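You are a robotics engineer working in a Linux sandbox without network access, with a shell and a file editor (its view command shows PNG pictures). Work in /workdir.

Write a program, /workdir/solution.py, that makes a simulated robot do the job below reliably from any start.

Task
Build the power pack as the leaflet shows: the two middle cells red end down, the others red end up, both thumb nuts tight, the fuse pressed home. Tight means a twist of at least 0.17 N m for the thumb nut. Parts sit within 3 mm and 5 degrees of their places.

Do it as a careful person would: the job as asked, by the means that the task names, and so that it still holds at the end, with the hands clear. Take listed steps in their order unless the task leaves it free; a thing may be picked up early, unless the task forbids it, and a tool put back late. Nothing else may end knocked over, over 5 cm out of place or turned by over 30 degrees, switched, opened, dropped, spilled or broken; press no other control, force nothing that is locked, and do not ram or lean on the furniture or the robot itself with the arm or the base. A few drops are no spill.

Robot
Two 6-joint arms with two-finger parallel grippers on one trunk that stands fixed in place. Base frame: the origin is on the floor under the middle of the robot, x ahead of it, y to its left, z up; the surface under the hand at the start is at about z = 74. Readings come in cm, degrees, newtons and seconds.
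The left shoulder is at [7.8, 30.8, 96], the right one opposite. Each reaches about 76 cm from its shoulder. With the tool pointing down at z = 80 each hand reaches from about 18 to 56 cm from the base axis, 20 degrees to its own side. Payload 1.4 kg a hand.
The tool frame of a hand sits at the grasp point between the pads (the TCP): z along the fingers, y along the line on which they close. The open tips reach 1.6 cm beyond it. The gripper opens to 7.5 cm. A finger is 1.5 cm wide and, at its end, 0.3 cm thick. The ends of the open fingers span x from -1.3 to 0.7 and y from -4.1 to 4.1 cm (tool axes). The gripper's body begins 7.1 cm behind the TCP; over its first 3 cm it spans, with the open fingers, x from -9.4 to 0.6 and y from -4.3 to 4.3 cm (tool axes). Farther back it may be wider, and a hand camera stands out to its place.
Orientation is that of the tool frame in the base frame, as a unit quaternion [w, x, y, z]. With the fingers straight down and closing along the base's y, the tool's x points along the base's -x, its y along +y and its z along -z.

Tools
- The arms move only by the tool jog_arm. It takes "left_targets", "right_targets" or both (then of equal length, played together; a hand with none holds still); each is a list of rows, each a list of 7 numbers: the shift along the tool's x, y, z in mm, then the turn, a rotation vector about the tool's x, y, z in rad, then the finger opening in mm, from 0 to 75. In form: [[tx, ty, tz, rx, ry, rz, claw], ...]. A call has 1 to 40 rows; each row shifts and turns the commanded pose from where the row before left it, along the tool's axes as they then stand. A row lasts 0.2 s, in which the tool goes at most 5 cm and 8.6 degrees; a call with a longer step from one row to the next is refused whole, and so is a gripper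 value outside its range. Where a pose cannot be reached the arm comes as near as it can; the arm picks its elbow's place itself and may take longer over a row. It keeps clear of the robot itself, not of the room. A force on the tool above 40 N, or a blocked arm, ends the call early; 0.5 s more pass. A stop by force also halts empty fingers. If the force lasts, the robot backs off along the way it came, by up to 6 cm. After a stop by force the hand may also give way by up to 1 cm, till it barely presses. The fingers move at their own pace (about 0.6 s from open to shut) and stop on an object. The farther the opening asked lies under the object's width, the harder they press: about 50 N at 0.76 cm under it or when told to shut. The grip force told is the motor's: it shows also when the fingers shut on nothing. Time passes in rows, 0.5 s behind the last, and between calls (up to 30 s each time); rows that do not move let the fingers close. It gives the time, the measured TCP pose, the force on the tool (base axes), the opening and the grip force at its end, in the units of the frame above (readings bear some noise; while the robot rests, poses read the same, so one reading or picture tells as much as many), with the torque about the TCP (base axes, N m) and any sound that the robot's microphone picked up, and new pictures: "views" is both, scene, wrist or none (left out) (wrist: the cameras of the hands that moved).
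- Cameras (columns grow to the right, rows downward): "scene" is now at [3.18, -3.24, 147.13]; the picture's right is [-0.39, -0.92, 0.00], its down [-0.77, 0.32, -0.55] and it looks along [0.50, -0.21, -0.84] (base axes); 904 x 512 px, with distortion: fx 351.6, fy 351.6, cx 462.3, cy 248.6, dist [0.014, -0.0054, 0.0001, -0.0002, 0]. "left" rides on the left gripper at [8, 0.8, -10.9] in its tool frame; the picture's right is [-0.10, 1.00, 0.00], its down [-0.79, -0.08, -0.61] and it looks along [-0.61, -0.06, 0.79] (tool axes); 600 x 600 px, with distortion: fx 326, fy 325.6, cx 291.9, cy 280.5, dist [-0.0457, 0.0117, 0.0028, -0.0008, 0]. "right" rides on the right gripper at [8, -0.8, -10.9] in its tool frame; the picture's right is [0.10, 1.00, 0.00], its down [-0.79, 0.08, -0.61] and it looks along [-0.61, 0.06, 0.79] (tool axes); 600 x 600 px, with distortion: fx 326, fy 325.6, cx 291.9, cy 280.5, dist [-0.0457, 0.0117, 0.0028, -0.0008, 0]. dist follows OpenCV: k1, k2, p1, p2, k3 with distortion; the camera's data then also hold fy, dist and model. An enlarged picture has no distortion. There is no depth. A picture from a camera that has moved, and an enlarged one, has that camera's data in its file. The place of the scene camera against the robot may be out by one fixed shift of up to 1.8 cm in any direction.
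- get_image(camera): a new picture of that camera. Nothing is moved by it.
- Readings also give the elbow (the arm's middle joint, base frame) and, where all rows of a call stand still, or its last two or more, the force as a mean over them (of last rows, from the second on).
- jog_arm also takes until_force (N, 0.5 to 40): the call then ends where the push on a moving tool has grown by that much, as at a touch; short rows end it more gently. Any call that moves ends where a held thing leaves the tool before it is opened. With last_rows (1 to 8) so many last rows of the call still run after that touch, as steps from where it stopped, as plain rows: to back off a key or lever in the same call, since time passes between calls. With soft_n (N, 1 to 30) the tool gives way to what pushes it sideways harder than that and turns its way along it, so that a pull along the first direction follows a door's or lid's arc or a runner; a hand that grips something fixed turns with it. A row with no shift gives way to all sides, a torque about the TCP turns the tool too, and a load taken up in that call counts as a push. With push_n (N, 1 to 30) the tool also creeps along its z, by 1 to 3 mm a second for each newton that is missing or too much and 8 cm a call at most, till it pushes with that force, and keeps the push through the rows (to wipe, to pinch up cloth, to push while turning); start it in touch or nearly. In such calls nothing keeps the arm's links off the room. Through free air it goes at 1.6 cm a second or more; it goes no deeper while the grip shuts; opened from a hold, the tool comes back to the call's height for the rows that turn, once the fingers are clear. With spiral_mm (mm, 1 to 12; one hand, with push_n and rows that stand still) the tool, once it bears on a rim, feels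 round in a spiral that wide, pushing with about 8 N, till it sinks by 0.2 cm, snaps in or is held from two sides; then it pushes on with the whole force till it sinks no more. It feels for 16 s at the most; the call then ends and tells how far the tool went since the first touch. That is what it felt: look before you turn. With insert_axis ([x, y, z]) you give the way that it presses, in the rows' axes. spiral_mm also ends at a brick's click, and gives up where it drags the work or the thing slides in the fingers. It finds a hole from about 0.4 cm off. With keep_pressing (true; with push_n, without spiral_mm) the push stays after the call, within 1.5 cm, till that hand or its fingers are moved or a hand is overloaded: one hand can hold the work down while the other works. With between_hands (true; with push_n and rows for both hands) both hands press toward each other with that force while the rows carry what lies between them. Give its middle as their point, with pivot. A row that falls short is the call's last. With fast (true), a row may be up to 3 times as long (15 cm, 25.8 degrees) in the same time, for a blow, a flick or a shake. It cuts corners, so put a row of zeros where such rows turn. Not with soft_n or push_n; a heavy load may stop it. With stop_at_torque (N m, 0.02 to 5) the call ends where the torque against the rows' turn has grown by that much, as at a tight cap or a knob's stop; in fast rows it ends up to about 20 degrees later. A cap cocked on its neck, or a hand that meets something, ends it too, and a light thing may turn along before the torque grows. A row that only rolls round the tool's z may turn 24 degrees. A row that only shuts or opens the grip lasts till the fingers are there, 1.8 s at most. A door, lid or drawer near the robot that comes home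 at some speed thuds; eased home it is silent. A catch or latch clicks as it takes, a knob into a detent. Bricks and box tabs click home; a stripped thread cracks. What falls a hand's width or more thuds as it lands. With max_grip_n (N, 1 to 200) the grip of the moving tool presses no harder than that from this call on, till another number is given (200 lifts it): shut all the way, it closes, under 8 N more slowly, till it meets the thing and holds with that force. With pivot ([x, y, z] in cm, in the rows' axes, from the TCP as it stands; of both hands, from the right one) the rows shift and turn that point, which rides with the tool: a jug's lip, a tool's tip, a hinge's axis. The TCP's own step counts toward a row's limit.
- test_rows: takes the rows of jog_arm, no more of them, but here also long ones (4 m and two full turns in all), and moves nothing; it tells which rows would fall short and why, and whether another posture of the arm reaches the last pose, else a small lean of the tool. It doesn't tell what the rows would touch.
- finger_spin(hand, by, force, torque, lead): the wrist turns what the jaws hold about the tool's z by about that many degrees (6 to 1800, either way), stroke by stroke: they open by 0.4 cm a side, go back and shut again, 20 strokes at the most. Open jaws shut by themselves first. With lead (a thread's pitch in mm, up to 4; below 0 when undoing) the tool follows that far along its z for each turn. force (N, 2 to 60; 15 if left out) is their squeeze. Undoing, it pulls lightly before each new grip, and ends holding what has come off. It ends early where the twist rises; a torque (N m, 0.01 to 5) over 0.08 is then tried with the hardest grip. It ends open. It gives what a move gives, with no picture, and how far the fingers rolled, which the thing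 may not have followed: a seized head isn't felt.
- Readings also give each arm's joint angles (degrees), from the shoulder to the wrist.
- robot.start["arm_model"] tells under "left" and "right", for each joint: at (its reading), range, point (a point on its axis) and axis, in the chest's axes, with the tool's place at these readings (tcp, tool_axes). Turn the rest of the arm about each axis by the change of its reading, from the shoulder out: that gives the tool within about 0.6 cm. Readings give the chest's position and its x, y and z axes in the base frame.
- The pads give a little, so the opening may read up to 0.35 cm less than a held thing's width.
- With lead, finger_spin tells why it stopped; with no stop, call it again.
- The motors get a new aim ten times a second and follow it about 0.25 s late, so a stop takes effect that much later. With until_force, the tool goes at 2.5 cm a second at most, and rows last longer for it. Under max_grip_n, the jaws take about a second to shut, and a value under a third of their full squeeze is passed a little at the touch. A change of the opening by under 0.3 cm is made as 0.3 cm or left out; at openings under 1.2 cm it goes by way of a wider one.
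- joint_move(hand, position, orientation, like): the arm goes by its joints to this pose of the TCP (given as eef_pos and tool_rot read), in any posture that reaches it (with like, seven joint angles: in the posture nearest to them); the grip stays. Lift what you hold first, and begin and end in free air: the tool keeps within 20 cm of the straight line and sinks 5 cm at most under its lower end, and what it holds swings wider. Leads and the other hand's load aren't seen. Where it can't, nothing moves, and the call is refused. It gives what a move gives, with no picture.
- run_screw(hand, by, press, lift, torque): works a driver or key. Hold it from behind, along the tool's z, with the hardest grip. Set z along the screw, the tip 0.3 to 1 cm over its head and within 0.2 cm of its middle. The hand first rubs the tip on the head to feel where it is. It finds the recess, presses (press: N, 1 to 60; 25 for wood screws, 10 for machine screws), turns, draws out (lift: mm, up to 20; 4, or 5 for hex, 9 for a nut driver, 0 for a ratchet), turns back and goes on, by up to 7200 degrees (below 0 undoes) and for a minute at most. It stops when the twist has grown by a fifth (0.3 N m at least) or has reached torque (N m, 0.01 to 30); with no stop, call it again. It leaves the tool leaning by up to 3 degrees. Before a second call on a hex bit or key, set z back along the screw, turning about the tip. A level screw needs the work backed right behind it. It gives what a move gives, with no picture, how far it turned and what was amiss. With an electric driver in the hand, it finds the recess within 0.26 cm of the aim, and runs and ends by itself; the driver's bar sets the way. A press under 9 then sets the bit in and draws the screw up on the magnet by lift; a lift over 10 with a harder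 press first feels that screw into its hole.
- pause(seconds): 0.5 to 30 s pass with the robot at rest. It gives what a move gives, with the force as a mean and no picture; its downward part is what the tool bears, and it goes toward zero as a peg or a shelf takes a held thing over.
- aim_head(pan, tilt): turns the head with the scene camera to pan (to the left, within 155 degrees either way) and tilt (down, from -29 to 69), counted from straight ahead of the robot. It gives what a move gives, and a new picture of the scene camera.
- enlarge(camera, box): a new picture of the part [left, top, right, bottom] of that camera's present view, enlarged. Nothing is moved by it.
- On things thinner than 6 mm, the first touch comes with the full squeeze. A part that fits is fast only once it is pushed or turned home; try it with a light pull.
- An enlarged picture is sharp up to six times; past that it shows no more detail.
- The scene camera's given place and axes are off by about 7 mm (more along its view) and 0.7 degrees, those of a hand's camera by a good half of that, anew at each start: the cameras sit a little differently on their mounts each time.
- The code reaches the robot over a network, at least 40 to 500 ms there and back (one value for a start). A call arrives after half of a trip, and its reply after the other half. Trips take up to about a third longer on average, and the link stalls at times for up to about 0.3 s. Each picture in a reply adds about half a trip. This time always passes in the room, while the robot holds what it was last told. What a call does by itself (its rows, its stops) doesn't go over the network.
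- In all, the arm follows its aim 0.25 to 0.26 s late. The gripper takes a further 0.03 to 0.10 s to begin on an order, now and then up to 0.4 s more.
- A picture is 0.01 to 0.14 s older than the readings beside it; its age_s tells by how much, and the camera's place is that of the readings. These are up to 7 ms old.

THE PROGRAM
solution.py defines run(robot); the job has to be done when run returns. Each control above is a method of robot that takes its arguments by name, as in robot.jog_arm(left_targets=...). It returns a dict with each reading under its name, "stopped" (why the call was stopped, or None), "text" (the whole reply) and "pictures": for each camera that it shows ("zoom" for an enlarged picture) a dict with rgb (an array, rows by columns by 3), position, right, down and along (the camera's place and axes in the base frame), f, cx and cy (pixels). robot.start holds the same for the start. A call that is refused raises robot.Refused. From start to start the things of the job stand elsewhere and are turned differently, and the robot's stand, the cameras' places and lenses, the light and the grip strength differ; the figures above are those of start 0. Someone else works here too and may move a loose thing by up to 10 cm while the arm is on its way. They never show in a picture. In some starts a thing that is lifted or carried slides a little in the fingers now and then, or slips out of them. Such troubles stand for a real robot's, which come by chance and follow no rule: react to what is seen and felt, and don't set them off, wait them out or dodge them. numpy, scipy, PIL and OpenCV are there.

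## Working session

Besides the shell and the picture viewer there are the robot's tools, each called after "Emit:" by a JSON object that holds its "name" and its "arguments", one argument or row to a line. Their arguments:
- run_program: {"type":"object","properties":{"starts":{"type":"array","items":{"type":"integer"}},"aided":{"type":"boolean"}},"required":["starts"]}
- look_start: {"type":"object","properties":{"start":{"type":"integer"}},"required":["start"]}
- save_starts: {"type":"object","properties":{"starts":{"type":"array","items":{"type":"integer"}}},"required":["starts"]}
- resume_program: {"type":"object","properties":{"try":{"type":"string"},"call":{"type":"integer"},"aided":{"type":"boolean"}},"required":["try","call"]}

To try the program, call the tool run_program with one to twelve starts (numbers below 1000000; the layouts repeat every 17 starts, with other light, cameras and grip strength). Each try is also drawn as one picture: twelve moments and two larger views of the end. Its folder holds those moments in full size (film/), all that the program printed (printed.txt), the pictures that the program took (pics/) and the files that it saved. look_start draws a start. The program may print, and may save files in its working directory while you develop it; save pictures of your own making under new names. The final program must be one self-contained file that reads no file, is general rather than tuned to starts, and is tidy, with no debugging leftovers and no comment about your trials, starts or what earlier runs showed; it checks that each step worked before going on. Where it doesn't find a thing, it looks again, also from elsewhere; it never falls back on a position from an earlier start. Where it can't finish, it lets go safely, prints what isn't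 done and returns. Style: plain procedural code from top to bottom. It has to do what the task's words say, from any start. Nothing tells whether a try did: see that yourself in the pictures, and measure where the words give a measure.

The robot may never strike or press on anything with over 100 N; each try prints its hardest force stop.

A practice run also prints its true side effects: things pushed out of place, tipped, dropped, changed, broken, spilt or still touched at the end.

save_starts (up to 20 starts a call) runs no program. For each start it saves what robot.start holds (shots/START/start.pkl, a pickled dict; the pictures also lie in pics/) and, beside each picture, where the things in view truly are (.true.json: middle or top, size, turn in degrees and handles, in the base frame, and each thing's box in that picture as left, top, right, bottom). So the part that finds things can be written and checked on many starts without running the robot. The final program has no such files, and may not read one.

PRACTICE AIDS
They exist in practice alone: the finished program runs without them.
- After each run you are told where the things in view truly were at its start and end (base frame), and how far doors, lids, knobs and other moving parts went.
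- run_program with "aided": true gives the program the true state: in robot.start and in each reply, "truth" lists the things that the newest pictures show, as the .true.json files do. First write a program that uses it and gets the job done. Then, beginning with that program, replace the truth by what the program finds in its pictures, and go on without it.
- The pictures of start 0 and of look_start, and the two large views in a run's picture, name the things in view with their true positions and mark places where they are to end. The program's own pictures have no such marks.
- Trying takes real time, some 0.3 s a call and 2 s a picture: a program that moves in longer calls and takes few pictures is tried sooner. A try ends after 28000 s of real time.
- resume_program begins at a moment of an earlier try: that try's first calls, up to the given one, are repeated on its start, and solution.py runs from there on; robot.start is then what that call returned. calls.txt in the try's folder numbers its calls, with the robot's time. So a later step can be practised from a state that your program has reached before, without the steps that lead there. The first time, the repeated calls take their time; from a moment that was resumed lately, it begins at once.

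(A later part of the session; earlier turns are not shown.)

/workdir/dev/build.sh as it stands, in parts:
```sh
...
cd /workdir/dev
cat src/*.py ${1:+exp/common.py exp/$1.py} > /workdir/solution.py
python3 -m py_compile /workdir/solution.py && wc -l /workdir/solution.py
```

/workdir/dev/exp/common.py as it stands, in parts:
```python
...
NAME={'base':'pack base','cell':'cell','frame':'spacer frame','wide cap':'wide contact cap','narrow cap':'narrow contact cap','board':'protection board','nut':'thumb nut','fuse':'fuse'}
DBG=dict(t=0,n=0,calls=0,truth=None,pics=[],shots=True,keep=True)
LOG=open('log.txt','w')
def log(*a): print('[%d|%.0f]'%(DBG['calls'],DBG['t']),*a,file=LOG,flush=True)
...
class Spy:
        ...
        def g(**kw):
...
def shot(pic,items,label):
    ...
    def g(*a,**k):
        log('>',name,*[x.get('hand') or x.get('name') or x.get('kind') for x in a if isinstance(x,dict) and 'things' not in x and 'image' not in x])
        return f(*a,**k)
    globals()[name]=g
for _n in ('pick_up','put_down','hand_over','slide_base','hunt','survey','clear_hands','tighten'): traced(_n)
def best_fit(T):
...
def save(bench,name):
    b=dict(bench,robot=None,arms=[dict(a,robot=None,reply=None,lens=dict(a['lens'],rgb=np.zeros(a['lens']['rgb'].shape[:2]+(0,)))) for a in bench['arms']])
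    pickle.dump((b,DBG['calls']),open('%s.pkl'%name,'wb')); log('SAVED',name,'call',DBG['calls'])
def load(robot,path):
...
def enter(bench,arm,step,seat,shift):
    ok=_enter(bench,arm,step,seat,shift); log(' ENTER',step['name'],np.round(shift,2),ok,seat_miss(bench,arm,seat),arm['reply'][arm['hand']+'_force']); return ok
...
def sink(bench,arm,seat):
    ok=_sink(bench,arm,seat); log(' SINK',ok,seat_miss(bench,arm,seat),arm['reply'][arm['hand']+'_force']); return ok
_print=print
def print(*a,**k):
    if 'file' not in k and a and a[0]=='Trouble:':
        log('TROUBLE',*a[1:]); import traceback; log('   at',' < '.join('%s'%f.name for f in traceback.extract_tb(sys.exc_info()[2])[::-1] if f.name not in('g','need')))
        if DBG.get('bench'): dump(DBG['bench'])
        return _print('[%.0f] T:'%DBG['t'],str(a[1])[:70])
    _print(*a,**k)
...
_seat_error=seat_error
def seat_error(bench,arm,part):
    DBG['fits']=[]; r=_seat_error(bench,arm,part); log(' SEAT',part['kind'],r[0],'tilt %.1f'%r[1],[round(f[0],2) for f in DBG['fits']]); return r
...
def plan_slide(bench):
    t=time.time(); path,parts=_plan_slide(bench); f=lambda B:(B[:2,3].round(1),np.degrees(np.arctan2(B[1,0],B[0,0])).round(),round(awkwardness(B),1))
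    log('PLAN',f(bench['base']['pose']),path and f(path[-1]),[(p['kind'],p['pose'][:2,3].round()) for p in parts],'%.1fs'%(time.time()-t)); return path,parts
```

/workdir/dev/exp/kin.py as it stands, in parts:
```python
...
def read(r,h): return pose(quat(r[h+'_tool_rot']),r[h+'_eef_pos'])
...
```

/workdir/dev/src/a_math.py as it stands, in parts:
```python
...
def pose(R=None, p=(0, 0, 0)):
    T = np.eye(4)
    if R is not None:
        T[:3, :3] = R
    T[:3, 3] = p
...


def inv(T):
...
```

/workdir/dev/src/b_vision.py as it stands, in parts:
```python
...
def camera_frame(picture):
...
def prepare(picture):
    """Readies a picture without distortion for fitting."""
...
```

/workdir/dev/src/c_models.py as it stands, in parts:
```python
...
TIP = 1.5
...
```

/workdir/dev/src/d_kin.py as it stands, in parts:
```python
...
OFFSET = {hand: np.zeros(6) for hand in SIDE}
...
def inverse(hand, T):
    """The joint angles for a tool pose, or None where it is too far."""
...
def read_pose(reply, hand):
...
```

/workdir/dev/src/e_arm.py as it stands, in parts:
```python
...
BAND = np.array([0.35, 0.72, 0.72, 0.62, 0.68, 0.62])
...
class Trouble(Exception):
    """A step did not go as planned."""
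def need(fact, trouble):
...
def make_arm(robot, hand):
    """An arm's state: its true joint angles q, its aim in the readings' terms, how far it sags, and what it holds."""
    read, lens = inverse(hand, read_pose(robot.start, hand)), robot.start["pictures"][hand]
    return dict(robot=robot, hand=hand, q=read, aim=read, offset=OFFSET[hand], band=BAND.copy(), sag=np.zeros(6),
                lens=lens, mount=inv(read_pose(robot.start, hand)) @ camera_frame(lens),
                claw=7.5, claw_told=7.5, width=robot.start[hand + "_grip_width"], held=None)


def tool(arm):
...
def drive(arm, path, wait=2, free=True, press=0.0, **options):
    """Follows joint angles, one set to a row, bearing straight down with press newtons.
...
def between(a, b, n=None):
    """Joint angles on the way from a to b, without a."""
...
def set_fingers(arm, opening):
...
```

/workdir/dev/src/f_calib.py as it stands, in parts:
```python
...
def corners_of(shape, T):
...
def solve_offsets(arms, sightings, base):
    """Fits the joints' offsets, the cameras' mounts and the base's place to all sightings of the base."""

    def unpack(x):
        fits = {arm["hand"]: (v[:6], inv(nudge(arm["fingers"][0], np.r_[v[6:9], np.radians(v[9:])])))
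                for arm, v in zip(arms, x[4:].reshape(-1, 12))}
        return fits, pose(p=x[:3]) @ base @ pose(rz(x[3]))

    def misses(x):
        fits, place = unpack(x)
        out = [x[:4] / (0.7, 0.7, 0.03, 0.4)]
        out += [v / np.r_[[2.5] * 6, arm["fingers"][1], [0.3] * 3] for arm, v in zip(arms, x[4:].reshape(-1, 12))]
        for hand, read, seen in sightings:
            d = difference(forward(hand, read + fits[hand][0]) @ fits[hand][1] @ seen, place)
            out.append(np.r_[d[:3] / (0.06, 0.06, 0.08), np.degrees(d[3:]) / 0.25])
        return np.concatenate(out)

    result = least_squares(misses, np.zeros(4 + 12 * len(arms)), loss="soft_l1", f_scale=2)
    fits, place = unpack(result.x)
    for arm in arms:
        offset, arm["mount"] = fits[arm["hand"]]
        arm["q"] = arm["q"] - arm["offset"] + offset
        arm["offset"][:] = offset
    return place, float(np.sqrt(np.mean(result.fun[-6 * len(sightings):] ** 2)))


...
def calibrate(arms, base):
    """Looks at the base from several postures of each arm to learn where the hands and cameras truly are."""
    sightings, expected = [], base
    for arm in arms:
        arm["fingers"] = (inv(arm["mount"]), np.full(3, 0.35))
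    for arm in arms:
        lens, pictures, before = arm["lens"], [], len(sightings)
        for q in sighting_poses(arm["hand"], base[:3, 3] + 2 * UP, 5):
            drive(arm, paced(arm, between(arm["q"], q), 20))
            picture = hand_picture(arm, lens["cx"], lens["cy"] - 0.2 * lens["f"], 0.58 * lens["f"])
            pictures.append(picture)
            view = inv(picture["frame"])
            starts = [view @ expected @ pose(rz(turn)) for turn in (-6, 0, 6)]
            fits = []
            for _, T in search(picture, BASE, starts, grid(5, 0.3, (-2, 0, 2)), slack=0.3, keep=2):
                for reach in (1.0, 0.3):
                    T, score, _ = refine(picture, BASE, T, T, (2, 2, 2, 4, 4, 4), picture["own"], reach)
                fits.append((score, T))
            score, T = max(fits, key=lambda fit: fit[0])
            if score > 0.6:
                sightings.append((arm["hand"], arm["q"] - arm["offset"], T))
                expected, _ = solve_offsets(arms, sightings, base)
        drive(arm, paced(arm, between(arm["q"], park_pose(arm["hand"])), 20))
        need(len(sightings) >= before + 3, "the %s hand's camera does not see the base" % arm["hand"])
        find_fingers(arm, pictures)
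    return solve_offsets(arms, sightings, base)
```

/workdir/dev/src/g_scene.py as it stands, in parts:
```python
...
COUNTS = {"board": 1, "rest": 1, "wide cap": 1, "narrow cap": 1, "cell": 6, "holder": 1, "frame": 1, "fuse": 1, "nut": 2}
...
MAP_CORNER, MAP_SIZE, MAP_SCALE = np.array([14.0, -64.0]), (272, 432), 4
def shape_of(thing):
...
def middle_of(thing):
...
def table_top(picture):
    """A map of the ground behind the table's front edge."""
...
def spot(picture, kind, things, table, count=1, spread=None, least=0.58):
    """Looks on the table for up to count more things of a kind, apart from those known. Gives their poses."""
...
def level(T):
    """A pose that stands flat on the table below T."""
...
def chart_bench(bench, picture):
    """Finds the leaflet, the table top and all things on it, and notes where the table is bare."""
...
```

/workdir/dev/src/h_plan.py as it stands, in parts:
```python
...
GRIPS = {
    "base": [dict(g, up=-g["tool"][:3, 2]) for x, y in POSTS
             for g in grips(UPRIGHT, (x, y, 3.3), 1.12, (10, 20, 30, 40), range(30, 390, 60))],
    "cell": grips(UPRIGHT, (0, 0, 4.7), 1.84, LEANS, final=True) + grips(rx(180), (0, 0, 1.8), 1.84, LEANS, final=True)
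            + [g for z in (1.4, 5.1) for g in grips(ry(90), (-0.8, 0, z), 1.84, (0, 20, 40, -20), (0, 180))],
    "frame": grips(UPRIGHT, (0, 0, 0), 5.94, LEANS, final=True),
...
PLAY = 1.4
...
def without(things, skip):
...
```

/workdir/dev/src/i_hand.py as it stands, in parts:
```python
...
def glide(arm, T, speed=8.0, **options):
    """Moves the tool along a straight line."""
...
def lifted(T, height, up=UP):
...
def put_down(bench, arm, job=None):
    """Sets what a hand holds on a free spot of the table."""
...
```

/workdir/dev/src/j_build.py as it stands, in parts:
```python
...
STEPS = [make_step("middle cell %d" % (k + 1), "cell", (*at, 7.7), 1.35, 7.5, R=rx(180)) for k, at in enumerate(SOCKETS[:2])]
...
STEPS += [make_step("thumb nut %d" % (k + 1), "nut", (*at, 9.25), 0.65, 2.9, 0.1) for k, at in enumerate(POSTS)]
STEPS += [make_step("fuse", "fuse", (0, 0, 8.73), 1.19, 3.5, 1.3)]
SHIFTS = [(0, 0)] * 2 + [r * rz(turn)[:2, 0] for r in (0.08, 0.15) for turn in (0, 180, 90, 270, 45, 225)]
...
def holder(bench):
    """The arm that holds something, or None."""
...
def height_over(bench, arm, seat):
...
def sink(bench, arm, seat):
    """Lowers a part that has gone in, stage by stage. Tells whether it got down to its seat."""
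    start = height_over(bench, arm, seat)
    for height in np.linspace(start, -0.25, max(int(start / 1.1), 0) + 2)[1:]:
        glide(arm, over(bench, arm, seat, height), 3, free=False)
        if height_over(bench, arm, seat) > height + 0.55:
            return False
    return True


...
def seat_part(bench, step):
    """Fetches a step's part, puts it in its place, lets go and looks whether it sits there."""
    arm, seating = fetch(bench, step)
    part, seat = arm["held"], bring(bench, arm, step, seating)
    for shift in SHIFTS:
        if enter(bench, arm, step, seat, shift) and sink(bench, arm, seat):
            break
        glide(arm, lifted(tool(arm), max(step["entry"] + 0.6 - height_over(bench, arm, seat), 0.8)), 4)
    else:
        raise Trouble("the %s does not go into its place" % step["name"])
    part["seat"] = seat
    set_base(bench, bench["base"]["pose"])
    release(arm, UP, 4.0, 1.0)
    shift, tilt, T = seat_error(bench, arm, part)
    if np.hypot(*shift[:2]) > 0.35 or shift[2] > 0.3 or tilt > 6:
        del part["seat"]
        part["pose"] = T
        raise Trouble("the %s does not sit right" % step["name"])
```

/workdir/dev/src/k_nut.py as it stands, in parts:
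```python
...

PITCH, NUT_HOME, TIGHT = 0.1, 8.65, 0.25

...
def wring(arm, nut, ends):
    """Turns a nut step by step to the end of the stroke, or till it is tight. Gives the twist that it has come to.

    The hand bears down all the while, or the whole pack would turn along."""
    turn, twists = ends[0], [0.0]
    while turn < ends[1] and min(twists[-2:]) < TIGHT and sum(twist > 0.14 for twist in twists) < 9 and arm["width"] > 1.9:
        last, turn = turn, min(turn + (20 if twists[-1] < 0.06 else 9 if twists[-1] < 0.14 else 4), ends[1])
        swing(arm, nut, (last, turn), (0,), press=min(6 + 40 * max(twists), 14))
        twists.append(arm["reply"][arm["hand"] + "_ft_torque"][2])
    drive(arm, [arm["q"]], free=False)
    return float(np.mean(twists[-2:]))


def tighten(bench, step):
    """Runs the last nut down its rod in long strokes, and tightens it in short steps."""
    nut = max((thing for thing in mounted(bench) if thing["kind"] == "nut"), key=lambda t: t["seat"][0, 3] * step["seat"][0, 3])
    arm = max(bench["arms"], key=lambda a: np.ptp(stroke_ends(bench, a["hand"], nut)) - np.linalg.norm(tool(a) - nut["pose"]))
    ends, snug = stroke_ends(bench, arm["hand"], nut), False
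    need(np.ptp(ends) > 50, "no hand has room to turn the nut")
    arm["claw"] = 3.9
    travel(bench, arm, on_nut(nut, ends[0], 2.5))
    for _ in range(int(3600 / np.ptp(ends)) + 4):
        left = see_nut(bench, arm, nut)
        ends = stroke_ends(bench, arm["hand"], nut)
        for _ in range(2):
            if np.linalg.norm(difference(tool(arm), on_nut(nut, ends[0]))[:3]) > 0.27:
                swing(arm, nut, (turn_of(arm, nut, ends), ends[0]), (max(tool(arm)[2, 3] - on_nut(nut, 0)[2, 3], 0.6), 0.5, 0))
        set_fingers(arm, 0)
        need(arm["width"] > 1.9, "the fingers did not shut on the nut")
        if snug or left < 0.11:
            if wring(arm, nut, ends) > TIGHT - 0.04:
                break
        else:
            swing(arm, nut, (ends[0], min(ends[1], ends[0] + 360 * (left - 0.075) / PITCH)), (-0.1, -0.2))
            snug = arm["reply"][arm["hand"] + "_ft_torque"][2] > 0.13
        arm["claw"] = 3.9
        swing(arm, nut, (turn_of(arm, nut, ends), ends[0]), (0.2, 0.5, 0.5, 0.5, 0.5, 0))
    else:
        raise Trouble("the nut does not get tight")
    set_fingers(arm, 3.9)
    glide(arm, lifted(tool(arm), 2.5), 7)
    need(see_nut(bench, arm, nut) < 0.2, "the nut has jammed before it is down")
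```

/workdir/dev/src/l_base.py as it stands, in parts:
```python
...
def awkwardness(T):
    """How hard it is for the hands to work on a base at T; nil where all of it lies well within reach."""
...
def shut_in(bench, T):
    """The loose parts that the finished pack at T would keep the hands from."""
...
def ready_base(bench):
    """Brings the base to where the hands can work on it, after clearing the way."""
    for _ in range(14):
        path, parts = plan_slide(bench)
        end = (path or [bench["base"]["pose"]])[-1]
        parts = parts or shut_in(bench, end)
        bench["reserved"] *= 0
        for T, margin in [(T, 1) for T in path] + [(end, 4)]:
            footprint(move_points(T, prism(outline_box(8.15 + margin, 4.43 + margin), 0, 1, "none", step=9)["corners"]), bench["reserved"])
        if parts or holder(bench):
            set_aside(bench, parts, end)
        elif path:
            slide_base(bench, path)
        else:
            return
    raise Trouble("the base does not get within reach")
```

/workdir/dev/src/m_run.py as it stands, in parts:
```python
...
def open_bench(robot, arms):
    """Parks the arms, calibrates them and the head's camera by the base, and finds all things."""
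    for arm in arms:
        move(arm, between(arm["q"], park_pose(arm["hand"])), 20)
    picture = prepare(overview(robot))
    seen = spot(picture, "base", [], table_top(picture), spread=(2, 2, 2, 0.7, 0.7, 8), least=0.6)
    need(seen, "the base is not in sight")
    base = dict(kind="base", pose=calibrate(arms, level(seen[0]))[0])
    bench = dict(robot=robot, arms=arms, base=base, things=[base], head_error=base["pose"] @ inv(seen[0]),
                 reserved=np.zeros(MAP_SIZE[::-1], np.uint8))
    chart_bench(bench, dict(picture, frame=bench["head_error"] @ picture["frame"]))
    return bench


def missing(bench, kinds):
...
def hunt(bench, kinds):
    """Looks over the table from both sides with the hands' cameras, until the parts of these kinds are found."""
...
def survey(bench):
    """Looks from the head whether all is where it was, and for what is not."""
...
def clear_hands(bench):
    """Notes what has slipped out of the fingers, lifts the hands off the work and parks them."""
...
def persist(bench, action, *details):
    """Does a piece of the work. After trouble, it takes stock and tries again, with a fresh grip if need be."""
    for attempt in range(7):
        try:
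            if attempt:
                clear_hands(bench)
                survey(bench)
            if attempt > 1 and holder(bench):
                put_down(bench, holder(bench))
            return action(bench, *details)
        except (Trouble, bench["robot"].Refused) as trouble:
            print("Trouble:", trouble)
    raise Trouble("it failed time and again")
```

```bash
cd /workdir/dev; grep -h "TEXT\|SOUND" ../runs/033_start9/log.txt | head -5; python3 - <<'E'
def sub(f,a,b):
    s=open('src/'+f).read(); assert s.count(a)==1,(f,a,s.count(a)); open('src/'+f,'w').write(s.replace(a,b))
sub('j_build.py','(0, 0, 8.73), 1.19, 3.5, 1.3)','(0, 0, 8.85), 1.07, 3.4, 1.3)')
sub('j_build.py','''def seat_error(''','''def push_home(bench, arm, seat):
    """Pushes the fuse in, ever harder once its blades have found the slot. Tells whether they have."""
    goal = inverse(arm["hand"], lifted(tool(arm), -height_over(bench, arm, seat)))
    for force in (2, 10, 18, 27):
        drive(arm, between(arm["q"], goal, 4), free=False, press=force)
        if height_over(bench, arm, seat) > 0.85:
            break
    drive(arm, [arm["q"]], free=False)
    return height_over(bench, arm, seat) < 0.85


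def tamp(bench, arm, part, T, force):
    """Presses with the shut fingertips on the middle of a part that sits too high, at T."""
    corners = corners_of(shape_of(part), T)
    tips = pose(tool(arm)[:3, :3], np.r_[T[:2, 3], corners[:, 2].max()]) @ pose(p=(-0.1, 0, -TIP))
    set_fingers(arm, 0)
    glide(arm, lifted(tips, 1.2))
    for share in (0, 0.35, 0.7, 1):
        drive(arm, between(arm["q"], inverse(arm["hand"], lifted(tips, -0.4)), 4), free=False, press=share * force)
    drive(arm, [arm["q"]], free=False)
    glide(arm, lifted(tips, 3.0))
    set_fingers(arm, arm["grip"]["width"] + PLAY)


def seat_error(''')
sub('j_build.py','''        if enter(bench, arm, step, seat, shift) and sink(bench, arm, seat):
            break
''','''        entered = enter(bench, arm, step, seat, shift)
        if push_home(bench, arm, seat) if step["kind"] == "fuse" else entered and sink(bench, arm, seat):
            break
''')
sub('j_build.py','''    shift, tilt, T = seat_error(bench, arm, part)
    if np.hypot''','''    shift, tilt, T = seat_error(bench, arm, part)
    if shift[2] > 0.3 and np.hypot(*shift[:2]) < 0.35 and step["kind"] != "nut":
        tamp(bench, arm, part, T, 27 if step["kind"] == "fuse" else 5)
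        shift, tilt, T = seat_error(bench, arm, part)
    if np.hypot''')
sub('j_build.py','or shift[2] > 0.3 or tilt > 6','or shift[2] > 0.4 or tilt > 6')
sub('k_nut.py','8.65, 0.25','8.65, 0.26')
sub('k_nut.py','min(twists[-2:]) < TIGHT','np.mean(twists[-2:]) < TIGHT')
sub('k_nut.py','(left - 0.075) / PITCH)), (-0.1, -0.2))','(left - 0.07) / PITCH)), (0,), press=6)')
sub('k_nut.py','''            snug = arm["reply"][arm["hand"] + "_ft_torque"][2] > 0.13
''','''            snug = arm["reply"][arm["hand"] + "_ft_torque"][2] > 0.13
            drive(arm, [arm["q"]], 0, free=False)
''')
sub('k_nut.py','nut) < 0.2,','nut) < 0.25,')
sub('f_calib.py','''    for arm in arms:
        arm["fingers"] = (inv(arm["mount"]), np.full(3, 0.35))
''','''    for arm in arms:
        arm.update(q=arm["q"] - arm["offset"], mount=arm["given_mount"], fingers=(inv(arm["given_mount"]), np.full(3, 0.35)))
        arm["offset"][:] = 0
''')
sub('f_calib.py','''    return solve_offsets(arms, sightings, base)
''','''    place, misfit = solve_offsets(arms, sightings, base)
    need(misfit < 3.5, "the looks at the base do not agree")
    return place
''')
sub('e_arm.py','''    return dict(robot=robot, hand=hand, q=read, aim=read, offset=OFFSET[hand], band=BAND.copy(), sag=np.zeros(6),
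                lens=lens, mount=inv(read_pose(robot.start, hand)) @ camera_frame(lens),
                claw=7.5, claw_told=7.5,''','''    mount = inv(read_pose(robot.start, hand)) @ camera_frame(lens)
    return dict(robot=robot, hand=hand, q=read, aim=read, offset=OFFSET[hand], band=BAND.copy(), sag=np.zeros(6),
                lens=lens, mount=mount, given_mount=mount, claw=7.5, claw_told=7.5,''')
sub('m_run.py','calibrate(arms, level(seen[0]))[0]','calibrate(arms, level(seen[0]))')
sub('l_base.py','''    for _ in range(14):
''','''    if not holder(bench):
        hunt(bench, [kind for kind in COUNTS if kind in GRIPS])
    for _ in range(14):
''')
E
cat >> src/m_run.py <<'E'


def let_go(bench):
    """Puts down what is still held, and takes the hands away from the work."""
    for _ in range(3):
        try:
            clear_hands(bench)
            if not holder(bench):
                return
            put_down(bench, holder(bench))
        except (Trouble, bench["robot"].Refused) as trouble:
            print("Trouble:", trouble)


# ----------------------------------------------------------------------------- the job

def run(robot):
    arms, bench = [make_arm(robot, hand) for hand in ("right", "left")], None
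    work = [("set up the base", ready_base, ())]
    for step in STEPS:
        work.append(("fit the " + step["name"], seat_part, (step,)))
        work += [("tighten the " + step["name"], tighten, (step,))] * (step["kind"] == "nut")
    for _ in range(3):
        try:
            bench = bench or open_bench(robot, arms)
        except Trouble as trouble:
            print("Trouble:", trouble)
    while bench and work and persist(bench, work[0][1], *work[0][2]):
        work.pop(0)
    if bench:
        let_go(bench)
    print("Not done: " + ", ".join(name for name, _, _ in work) if work else "The pack is built.")
E
python3 - <<'E'
def sub(f,a,b):
    s=open(f).read(); assert s.count(a)==1,(f,a,s.count(a)); open(f,'w').write(s.replace(a,b))
sub('src/m_run.py','''            return action(bench, *details)
''','''            action(bench, *details)
            return True
''')
sub('src/m_run.py','''    raise Trouble("it failed time and again")
''','''    return False
''')
sub('src/m_run.py','with a fresh grip if need be."""','with a fresh grip if need be.\n\n    Tells whether it is done."""')
sub('exp/common.py',"keep=True)","keep=False)")
sub('exp/common.py',"'clear_hands','tighten')","'clear_hands','tighten','tamp')")
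E
cat > exp/full.py <<'E'
FROM=None
_persist=persist; _open=open_bench; _run=run; _solve=solve_offsets; _find=find_missing
def solve_offsets(arms,sightings,base):
    r=_solve(arms,sightings,base); log('  calib',len(sightings),'rms %.2f'%r[1],r[0][:3,3]); return r
def find_missing(bench,picture,kinds):
    n=len(bench['things']); _find(bench,picture,kinds)
    log('  found',[(t['kind'],middle_of(t).round(1).tolist()) for t in bench['things'][n:]],'missing',missing(bench,COUNTS))
    shot(picture,[(shape_of(t),t['pose'],[]) for t in bench['things'] if np.linalg.norm(t['pose'][:3,3]-picture['frame'][:3,3])>15 and (inv(picture['frame'])@t['pose'])[2,3]>10],'find')
def open_bench(robot,arms):
    if FROM:
        b=load(robot,FROM); DBG['skip']=b.get('done',0); DBG['bench']=b
        for a in b['arms']: a['lens']=dict(a['lens'],rgb=np.zeros((600,600,0)))
        if b.get('trouble'): DBG['retry']=True
        return b
    b=DBG['bench']=_open(robot,arms); b['done']=0; save(b,'s0'); return b
def persist(bench,action,*d):
    if DBG.get('skip'): DBG['skip']-=1; return True
    if DBG.pop('retry',0): bench['trouble']=False; clear_hands(bench); survey(bench)
    log('==',action.__name__,d and d[0]['name']); ok=_persist(bench,action,*d)
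    if ok: bench['done']+=1; save(bench,'s%d'%bench['done'])
    return ok
def dump(bench):
    bench['trouble']=True; save(bench,'t%d'%DBG['calls']); bench['trouble']=False; pickle.dump(DBG.get('tracks'),open('tracks%d.pkl'%DBG['calls'],'wb'))
def run(robot):
    try: _run(Spy(robot))
    except Exception:
        import traceback; log(traceback.format_exc()); _print(traceback.format_exc()[-500:])
        if DBG.get('bench'): dump(DBG['bench'])
E
./build.sh full; cat > an27.py <<'E'
from lib import *
class R: pass
for f in sorted(glob.glob('/workdir/runs/01[12]_*/ov.pkl')):
    d=pickle.load(open(f,'rb')); p=prepare(d['pic'])
    seen=spot(p,"base",[],table_top(p),spread=(2,2,2,.7,.7,8),least=.6); base=dict(kind='base',pose=level(seen[0]))
    b=dict(arms=[dict(held=None,hand=h) for h in ('right','left')],base=base,things=[base],reserved=np.zeros(MAP_SIZE[::-1],np.uint8))
    chart_bench(b,dict(p,frame=base['pose']@inv(seen[0])@p['frame']))
    t=time.time(); path,parts=plan_slide(b); g=lambda B:(B[:2,3].round(1),np.degrees(np.arctan2(B[1,0],B[0,0])).round(),round(awkwardness(B),1))
    t1=time.time(); sh=shut_in(b,(path or [base['pose']])[-1])
    print(f.split('/')[-2],missing(b,COUNTS),g(base['pose']),path and g(path[-1]),[(q['kind'],q['pose'][:2,3].round()) for q in parts],'shut',[(q['kind'],q['pose'][:2,3].round()) for q in without(sh,parts)],'%.1f %.1f'%(t1-t,time.time()-t1))
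    pickle.dump(b,open('/tmp/b_%s.pkl'%f.split('/')[-2],'wb'))
E
python3 an27.py | sed 's/np.float64//g; s/array//g'
```

```text
[583|1342] TEXT heard: snap
[583|1342] SOUND snap
2200 /workdir/solution.py
011_start0 [] (([50., -3.]), (-88.0), (38.9)) (([38., -6.]), (-88.0), (0.5)) [('nut', ([40., -2.]))] shut [] 2.9 0.5
011_start1 [] (([ 50.8, -11.2]), (-14.0), (31.0)) (([ 41. , -16.5]), (-26.0), 0.0) [('wide cap', ([ 36., -17.]))] shut [] 0.9 0.8
012_start19 [] (([45.8,  0.1]), (173.0), (36.3)) (([33.5,  0. ]), (161.0), (0.6)) [('nut', ([30.,  4.]))] shut [] 2.1 0.9
012_start20 [] (([44.9, -2.4]), (-5.0), (25.7)) (([36.5, -3. ]), (-30.0), (0.4)) [] shut [] 0.6 1.4
012_start21 [] (([53.3, -0.6]), (159.0), (74.5)) (([39.5, -3. ]), (114.0), (2.6)) [('nut', ([40., -6.])), ('nut', ([38.,  6.]))] shut [] 4.5 0.9
012_start23 [] (([51.8, -2.1]), (-91.0), (48.1)) (([38. , -4.5]), (-91.0), (1.0)) [('cell', ([36., -8.])), ('nut', ([42.,  1.])), ('nut', ([37.,  1.]))] shut [] 4.2 0.5
012_start24 [] (([48.4, -0.4]), (-82.0), (31.6)) (([36.5, -3. ]), (-82.0), (0.7)) [('cell', ([39.,  0.])), ('nut', ([ 35., -10.])), ('nut', ([35., -4.]))] shut [] 3.7 0.7
012_start26 [] (([36.3, -2.2]), (-86.0), (0.4)) [] [] shut [] 0.1 1.0
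```

Emit:
{"name": "run_program", "arguments": {
  "starts": [1,2,6,14]
}}

```text
start 1: the program ran to its end; ended at 1305 s after 525 calls; force stops 0; side effects: none; picture: runs/034_start1/film.png
truly, at the start (base frame, cm): pack base middle [50.5, -12.4, 78.9], turned -14.0 degrees; cell middle [58.9, 6.3, 77.2], turned 147.0 degrees; cell middle [49.9, 7.0, 77.6], turned -97.0 degrees; cell middle [49.3, 2.5, 77.6], turned -97.0 degrees; cell middle [45.1, 12.3, 77.6], turned -97.0 degrees; cell middle [44.6, 7.7, 77.6], turned -97.0 degrees; cell middle [31.4, -10.9, 77.2], turned -178.0 degrees; spacer frame middle [34.8, 5.8, 74.4], turned -90.0 degrees; wide contact cap middle [36.1, -18.6, 74.6], turned -31.0 degrees; narrow contact cap middle [48.3, -48.5, 74.6], turned -46.0 degrees; protection board middle [58.8, -37.6, 75.8], turned -176.0 degrees; thumb nut middle [32.5, -6.1, 74.7], turned -84.0 degrees; thumb nut middle [33.9, -33.0, 74.7], turned -160.0 degrees; fuse middle [37.7, -40.2, 74.4], turned 47.0 degrees; blue plug middle [33.1, 31.5, 74.6], turned -90.0 degrees; white plug middle [32.9, 27.0, 74.6], turned -90.0 degrees
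truly, at the end (base frame, cm): pack base middle [37.2, -23.8, 78.9], turned -111.0 degrees; cell middle [34.6, -25.7, 78.5], turned -41.0 degrees; cell middle [37.8, -26.9, 78.5], turned 135.0 degrees; cell middle [36.5, -20.6, 78.5], turned 118.0 degrees; cell middle [35.6, -23.2, 78.5], turned -25.0 degrees; cell middle [39.7, -21.8, 78.5], turned 116.0 degrees; spacer frame middle [37.2, -23.8, 80.6], turned 69.0 degrees; wide contact cap middle [37.6, -22.5, 81.7], turned 69.0 degrees; narrow contact cap middle [36.2, -26.3, 81.7], turned -110.0 degrees; protection board middle [37.1, -23.8, 82.4], turned -111.0 degrees; thumb nut middle [35.2, -29.0, 83.3], turned -56.0 degrees; thumb nut middle [39.2, -18.6, 83.3], turned -6.0 degrees; fuse middle [37.1, -23.8, 84.3], turned -111.0 degrees; blue plug middle [33.1, 31.5, 74.6], turned -90.0 degrees; white plug middle [32.9, 27.0, 74.6], turned -90.0 degrees; purple plug middle [33.2, 22.5, 74.5], turned -90.0 degrees
[877] T: the base is not where it was
The pack is built.

start 2: the program ran to its end; ended at 1390 s after 534 calls; force stops 0; side effects: none; picture: runs/034_start2/film.png
truly, at the start (base frame, cm): pack base middle [44.8, -0.3, 78.9], turned 173.0 degrees; cell middle [40.3, 25.5, 77.2], turned -93.0 degrees; cell middle [46.0, 16.1, 77.6], turned -92.0 degrees; cell middle [45.8, 11.5, 77.6], turned -92.0 degrees; cell middle [40.8, 20.9, 77.6], turned -92.0 degrees; cell middle [40.6, 16.3, 77.6], turned -92.0 degrees; cell middle [25.6, -7.3, 77.2], turned 10.0 degrees; spacer frame middle [31.8, 15.4, 74.4], turned -80.0 degrees; wide contact cap middle [52.6, -19.4, 74.6], turned 66.0 degrees; narrow contact cap middle [30.1, -13.8, 74.6], turned -133.0 degrees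; protection board middle [39.7, -24.0, 76.0], turned -176.0 degrees; thumb nut middle [29.0, -24.2, 74.7], turned -175.0 degrees; thumb nut middle [28.9, 3.9, 74.7], turned -148.0 degrees; fuse middle [23.8, -16.0, 74.4], turned 172.0 degrees; cell holder middle [43.3, 16.2, 74.8], turned -92.0 degrees; pink plug middle [28.2, 28.0, 74.5], turned -90.0 degrees
truly, at the end (base frame, cm): pack base middle [43.5, 4.9, 78.9], turned 55.0 degrees; cell middle [44.8, 3.9, 78.5], turned -116.0 degrees; cell middle [40.6, 3.7, 78.5], turned 134.0 degrees; cell middle [43.3, 1.7, 78.5], turned 63.0 degrees; cell middle [46.4, 6.2, 78.5], turned 136.0 degrees; cell middle [43.6, 8.1, 78.5], turned 89.0 degrees; cell middle [42.0, 5.9, 78.5], turned 96.0 degrees; spacer frame middle [43.5, 4.9, 80.6], turned -125.0 degrees; wide contact cap middle [42.6, 3.8, 81.7], turned -125.0 degrees; narrow contact cap middle [45.0, 7.2, 81.7], turned 55.0 degrees; protection board middle [43.4, 4.9, 82.4], turned 55.0 degrees; thumb nut middle [40.2, 0.3, 83.3], turned 173.0 degrees; thumb nut middle [46.7, 9.5, 83.3], turned 151.0 degrees; fuse middle [23.8, -16.0, 74.4], turned 172.0 degrees; blue plug middle [28.1, 41.5, 74.6], turned -90.0 degrees; white plug middle [27.9, 37.0, 74.6], turned -90.0 degrees
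[892] T: the base is not where it was
[944] T: the base is not where it was
[1336] T: no fuse can be picked up
[1348] T: no fuse can be picked up
[1355] T: no fuse can be picked up
[1362] T: no fuse can be picked up
[1370] T: no fuse can be picked up
[1377] T: no fuse can be picked up
[1384] T: no fuse can be picked up
Not done: fit the fuse

start 6: the program ran to its end; ended at 1398 s after 576 calls; force stops 0; side effects: bp base on the floor; bp cell on the floor; bp cell on the floor; bp cell on the floor; bp cell on the floor; bp cell on the floor; picture: runs/034_start6/film.png
truly, at the start (base frame, cm): pack base middle [50.5, -1.5, 78.9], turned -90.0 degrees; cell middle [59.9, 24.2, 77.2], turned 49.0 degrees; cell middle [54.9, 16.7, 77.6], turned -90.0 degrees; cell middle [59.3, -2.8, 77.2], turned 88.0 degrees; cell middle [47.3, 24.7, 77.2], turned -94.0 degrees; cell middle [49.5, 16.7, 77.6], turned -90.0 degrees; cell middle [34.6, -8.1, 77.2], turned -60.0 degrees; spacer frame middle [37.7, 16.3, 74.4], turned -115.0 degrees; wide contact cap middle [61.3, -9.6, 74.6], turned 108.0 degrees; narrow contact cap middle [35.8, -21.8, 74.6], turned 117.0 degrees; protection board middle [51.5, -19.0, 76.2], turned -97.0 degrees; thumb nut middle [35.7, 1.8, 74.7], turned 167.0 degrees; thumb nut middle [40.4, 1.3, 74.7], turned -76.0 degrees; fuse middle [42.7, -22.0, 74.4], turned -153.0 degrees; blue plug middle [38.1, 41.5, 74.6], turned -90.0 degrees; white plug middle [37.9, 37.0, 74.6], turned -90.0 degrees
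truly, at the end (base frame, cm): pack base middle [42.5, 0.9, 4.9], turned -168.0 degrees; cell middle [40.2, -1.3, 4.6], turned -111.0 degrees; cell middle [39.5, 2.0, 4.6], turned 92.0 degrees; spacer frame middle [42.5, 0.9, 6.6], turned -169.0 degrees; wide contact cap middle [43.9, 1.2, 7.7], turned 12.0 degrees; narrow contact cap middle [39.9, 0.4, 7.7], turned -169.0 degrees; protection board middle [42.4, 0.8, 8.4], turned -169.0 degrees; thumb nut middle [47.9, 2.0, 9.3], turned -84.0 degrees; thumb nut middle [37.0, -0.3, 9.7], turned 0.0 degrees; fuse middle [42.7, -22.0, 74.4], turned -153.0 degrees; blue plug middle [38.1, 41.5, 74.6], turned -90.0 degrees; white plug middle [37.9, 37.0, 74.6], turned -90.0 degrees; purple plug middle [38.2, 32.5, 74.5], turned -90.0 degrees; pink plug middle [38.2, 28.0, 74.5], turned -90.0 degrees; blue lead middle [50.5, 41.7, 74.3]; white lead middle [50.5, 37.2, 74.3]
[125] T: the nut is not where it was
[463] T: the fingers do not get round the cell
[1020] T: the base is not where it was
[1074] T: the base is not where it was
[1225] T: the base is not where it was
[1252] T: the base is not where it was
[1278] T: the base is not where it was
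[1305] T: the base is not where it was
[1332] T: the base is not where it was
[1359] T: the base is not where it was
[1385] T: the base is not where it was
Not done: tighten the thumb nut 2, fit the fuse

start 14: the program ran to its end; ended at 1721 s after 687 calls; force stops 0; side effects: none; picture: runs/034_start14/film.png
truly, at the start (base frame, cm): pack base middle [34.4, -0.1, 78.9], turned -90.0 degrees; cell middle [47.2, 15.1, 77.2], turned -154.0 degrees; cell middle [43.3, 15.0, 77.2], turned -141.0 degrees; cell middle [46.4, 4.1, 77.2], turned 58.0 degrees; cell middle [34.7, 21.7, 77.6], turned -90.0 degrees; cell middle [34.7, 17.1, 77.6], turned -90.0 degrees; cell middle [34.7, 12.5, 77.6], turned -90.0 degrees; spacer frame middle [22.6, 15.0, 74.4], turned -74.0 degrees; wide contact cap middle [37.4, -33.6, 74.6], turned 98.0 degrees; narrow contact cap middle [45.1, -4.2, 74.6], turned -157.0 degrees; protection board middle [34.6, -20.3, 76.2], turned -31.0 degrees; thumb nut middle [21.2, -2.6, 74.7], turned -70.0 degrees; thumb nut middle [23.1, -7.1, 74.7], turned -83.0 degrees; fuse middle [22.2, -30.8, 74.4], turned -86.0 degrees; board rest middle [32.8, -19.5, 75.0], turned -101.0 degrees; cell holder middle [37.4, 17.1, 74.8], turned -90.0 degrees
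truly, at the end (base frame, cm): pack base middle [29.0, 6.0, 78.9], turned 178.0 degrees; cell middle [31.8, 7.5, 78.5], turned 74.0 degrees; cell middle [31.7, 4.2, 78.5], turned 29.0 degrees; cell middle [26.4, 7.8, 78.5], turned -93.0 degrees; cell middle [29.0, 4.2, 78.5], turned -50.0 degrees; cell middle [29.1, 7.7, 78.5], turned -171.0 degrees; cell middle [26.3, 4.3, 78.5], turned -150.0 degrees; spacer frame middle [29.0, 6.0, 80.6], turned 178.0 degrees; wide contact cap middle [30.4, 5.9, 81.7], turned 178.0 degrees; narrow contact cap middle [26.4, 6.0, 81.7], turned 177.0 degrees; protection board middle [29.1, 5.9, 82.4], turned 178.0 degrees; thumb nut middle [21.0, -2.5, 74.7], turned -60.0 degrees; thumb nut middle [34.6, 5.8, 83.3], turned 136.0 degrees; fuse middle [22.2, -30.8, 74.4], turned -86.0 degrees; blue plug middle [23.1, 41.5, 74.6], turned -90.0 degrees; white plug middle [22.9, 37.0, 74.6], turned -90.0 degrees
[486] T: the fingers do not get round the frame
[513] T: the fingers do not get round the frame
[545] T: the fingers do not get round the frame
[1098] T: the thumb nut 1 does not go into its place
[1588] T: the base is not where it was
[1654] T: there is no room for the fingers round the nut
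[1668] T: no nut can be picked up
[1677] T: no nut can be picked up
[1686] T: no nut can be picked up
[1695] T: no nut can be picked up
[1704] T: no nut can be picked up
[1713] T: no nut can be picked up
Not done: fit the thumb nut 2, tighten the thumb nut 2, fit the fuse
```

```bash
cd /workdir; ls runs | tail -4
```

```text
034_start1
034_start14
034_start2
034_start6
```

```bash
cd /workdir; cat > dev/lg.sh <<'E'
#!/bin/bash
# lg.sh RUN from to [grep -v pattern]
awk -F'[][|]' -v a=$2 -v b=$3 '$2>=a&&$2<=b' /workdir/runs/$1/log.txt | sed 's/np.float64//g; s/array//g; s/  */ /g; s/\[ /[/g' | grep -v "SAVED" | grep -Ev "${4:-XXXX}" | cut -c1-${W:-170}
E
chmod +x dev/lg.sh; grep -n "tighten" runs/034_start6/log.txt | head; dev/lg.sh 034_start6 440 540 "pack score|hold|trim|\{\} w 3" | head -90
```

```text
308:[368|841] > tighten thumb nut 1
352:[421|1020]    at see_pack < see_pack < see_nut < see_nut < tighten < persist
361:[430|1032] > tighten thumb nut 1
378:[447|1074]    at see_pack < see_pack < see_nut < see_nut < tighten < persist
387:[456|1087] > tighten thumb nut 1
416:[486|1159] > tighten thumb nut 2
436:[506|1225]    at see_pack < see_pack < see_nut < see_nut < tighten < persist
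444:[515|1239] > tighten thumb nut 2
447:[517|1252]    at see_pack < see_pack < see_nut < see_nut < tighten < persist
455:[526|1266] > tighten thumb nut 2
[440|1061] swing [140. 144.] {'press': 14} w 2.12 off [-0.01 0.04 0.29 -0.68 0.23 -0.94] [-1.4, 1.0, 11.9] 0.2
[441|1063] swing [144. 148.] {'press': 14} w 2.12 off [0.19 0.05 0.28 -0.56 0.3 -1.35] [1.2, -1.4, 13.6] 0.21
[442|1065] swing [148. 152.] {'press': 14} w 2.12 off [0.13 0.02 0.28 -0.69 0.54 -1.58] [-0.7, -0.4, 11.4] 0.26
[443|1067] swing [152. 156.] {'press': 14} w 2.12 off [0.15 0.09 0.25 -0.66 0.59 -0.77] [1.4, -2.8, 12.9] 0.16
[444|1069] swing [156. 160.] {'press': 14} w 2.12 off [0.2 0.1 0.28 -0.76 0.85 -0.81] [-0.2, 1.3, 14.3] 0.17
[447|1074] TROUBLE the base is not where it was
[447|1074] at see_pack < see_pack < see_nut < see_nut < tighten < persist
[447|1074] > clear_hands
[451|1086] > survey
[456|1087] locate rest True [0.94] moved [0.01 -0. -0.02] turn [0.03 -0.03 -0.01] at [51.09 -21.78 73.95]
[456|1087] locate fuse True [0.79, 0.32] moved [0.03 -0.01 -0.05] turn [-0.03 0.02 0.11] at [43.26 -23.48 74.32]
[456|1087] locate nut True [0.99] moved [-0.04 0.04 0.1 ] turn [-0. 0.02 -0.69] at [34.62 -32.9 74.41]
[456|1087] found [] missing []
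[456|1087] > tighten thumb nut 1
[458|1101] nut left -0.046 [31.34 0.29] -177.7
[462|1110] swing [340. 360.] {'press': 6.0} w 2.16 off [0.04 0.1 0.12 -0.99 0.03 -1.45] [0.2, 0.6, 5.5] 0.29
[463|1112] swing [360. 364.] {'press': 14} w 2.16 off [0.07 0.22 0.24 -1.15 0.09 -1.75] [-0.5, -0.3, 13.6] 0.24
[467|1117] nut left -0.049 [31.3 1.48] 167.8
[467|1117] == seat_part thumb nut 2
[467|1117] > pick_up nut right
[470|1130] locate nut True [0.95] moved [-0.16 -0.03 -0.21] turn [-0.32 -0.1 -0.09] at [34.46 -32.93 74.19]
[472|1134] grasp right nut lean 0 miss [-0.09 0.17 -0.05 -0.06 -0.09 0.51] w 2.27 q [-14. 26. 130. 25. 0. 78.]
[482|1153] ENTER thumb nut 2 [0 0] True [0.12 0.03 0.19 0.49 -0.27 0.15] [-2.1, -1.9, 0.6]
[483|1155] SINK True [0.15 -0. 0.18 0.26 -0.16 0.25] [1.2, 1.4, 3.0]
[486|1159] SEAT nut [0.08 0.03 0.27] tilt 0.5 [0.7, 0.69, 0.36, 0.94]
[486|1159] == g thumb nut 2
[486|1159] > tighten thumb nut 2
[488|1169] nut left 0.587 [31.1 1.68] 167.2
[491|1181] swing [156. 388.] {'press': 6} w 2.23 off [0.02 -0.24 0.36 0.27 -0.19 -0.1 ] [-0.1, 1.4, 2.4] 0.02
[494|1188] nut left 0.545 [30.82 1.55] 162.1
[497|1200] swing [152. 380.] {'press': 6} w 2.16 off [0.39 -0.37 0.31 0.77 0.94 -0.68] [0.0, 0.2, 2.6] 0.1
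[500|1207] nut left 0.494 [30.44 1.49] 158.7
[503|1219] swing [180. 376.] {'press': 6} w 2.27 off [0.6 -0.15 0.19 0.05 1.56 -0.8 ] [-0.6, 1.6, 2.9] 0.08
[505|1225] TEXT heard: thud, thud, thud, thud
[505|1225] SOUND thud, thud, thud, thud
[506|1225] TROUBLE the base is not where it was
[506|1225] at see_pack < see_pack < see_nut < see_nut < tighten < persist
[506|1225] > clear_hands
[510|1238] > survey
[515|1239] locate rest True [0.94] moved [0. -0. -0.] turn [0.02 0.01 -0.01] at [51.09 -21.78 73.94]
[515|1239] locate fuse True [0.81, 0.33] moved [0.03 -0.01 -0.06] turn [-0.12 -0.03 0.05] at [43.29 -23.49 74.26]
[515|1239] found [] missing []
[515|1239] > tighten thumb nut 2
[517|1252] TROUBLE the base is not where it was
[517|1252] at see_pack < see_pack < see_nut < see_nut < tighten < persist
[517|1252] > clear_hands
[521|1265] > survey
[526|1266] locate rest True [0.94] moved [-0. -0. 0.] turn [0.01 0.02 0.02] at [51.09 -21.79 73.94]
[526|1266] locate fuse True [0.81, 0.32] moved [0.02 -0.01 -0.04] turn [0.01 0.02 -0.04] at [43.31 -23.51 74.22]
[526|1266] found [] missing []
[526|1266] > tighten thumb nut 2
[528|1278] TROUBLE the base is not where it was
[528|1278] at see_pack < see_pack < see_nut < see_nut < tighten < persist
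[528|1278] > clear_hands
[532|1291] > survey
[537|1292] locate rest True [0.94] moved [-0.01 0. 0.02] turn [-0.04 0.02 0.01] at [51.08 -21.78 73.96]
[537|1292] locate fuse True [0.81, 0.31] moved [0.01 -0. -0.02] turn [-0.07 0.03 -0.01] at [43.33 -23.51 74.19]
[537|1292] found [] missing []
[537|1292] > tighten thumb nut 2
[539|1305] TROUBLE the base is not where it was
[539|1305] at see_pack < see_pack < see_nut < see_nut < tighten < persist
[539|1305] > clear_hands
```

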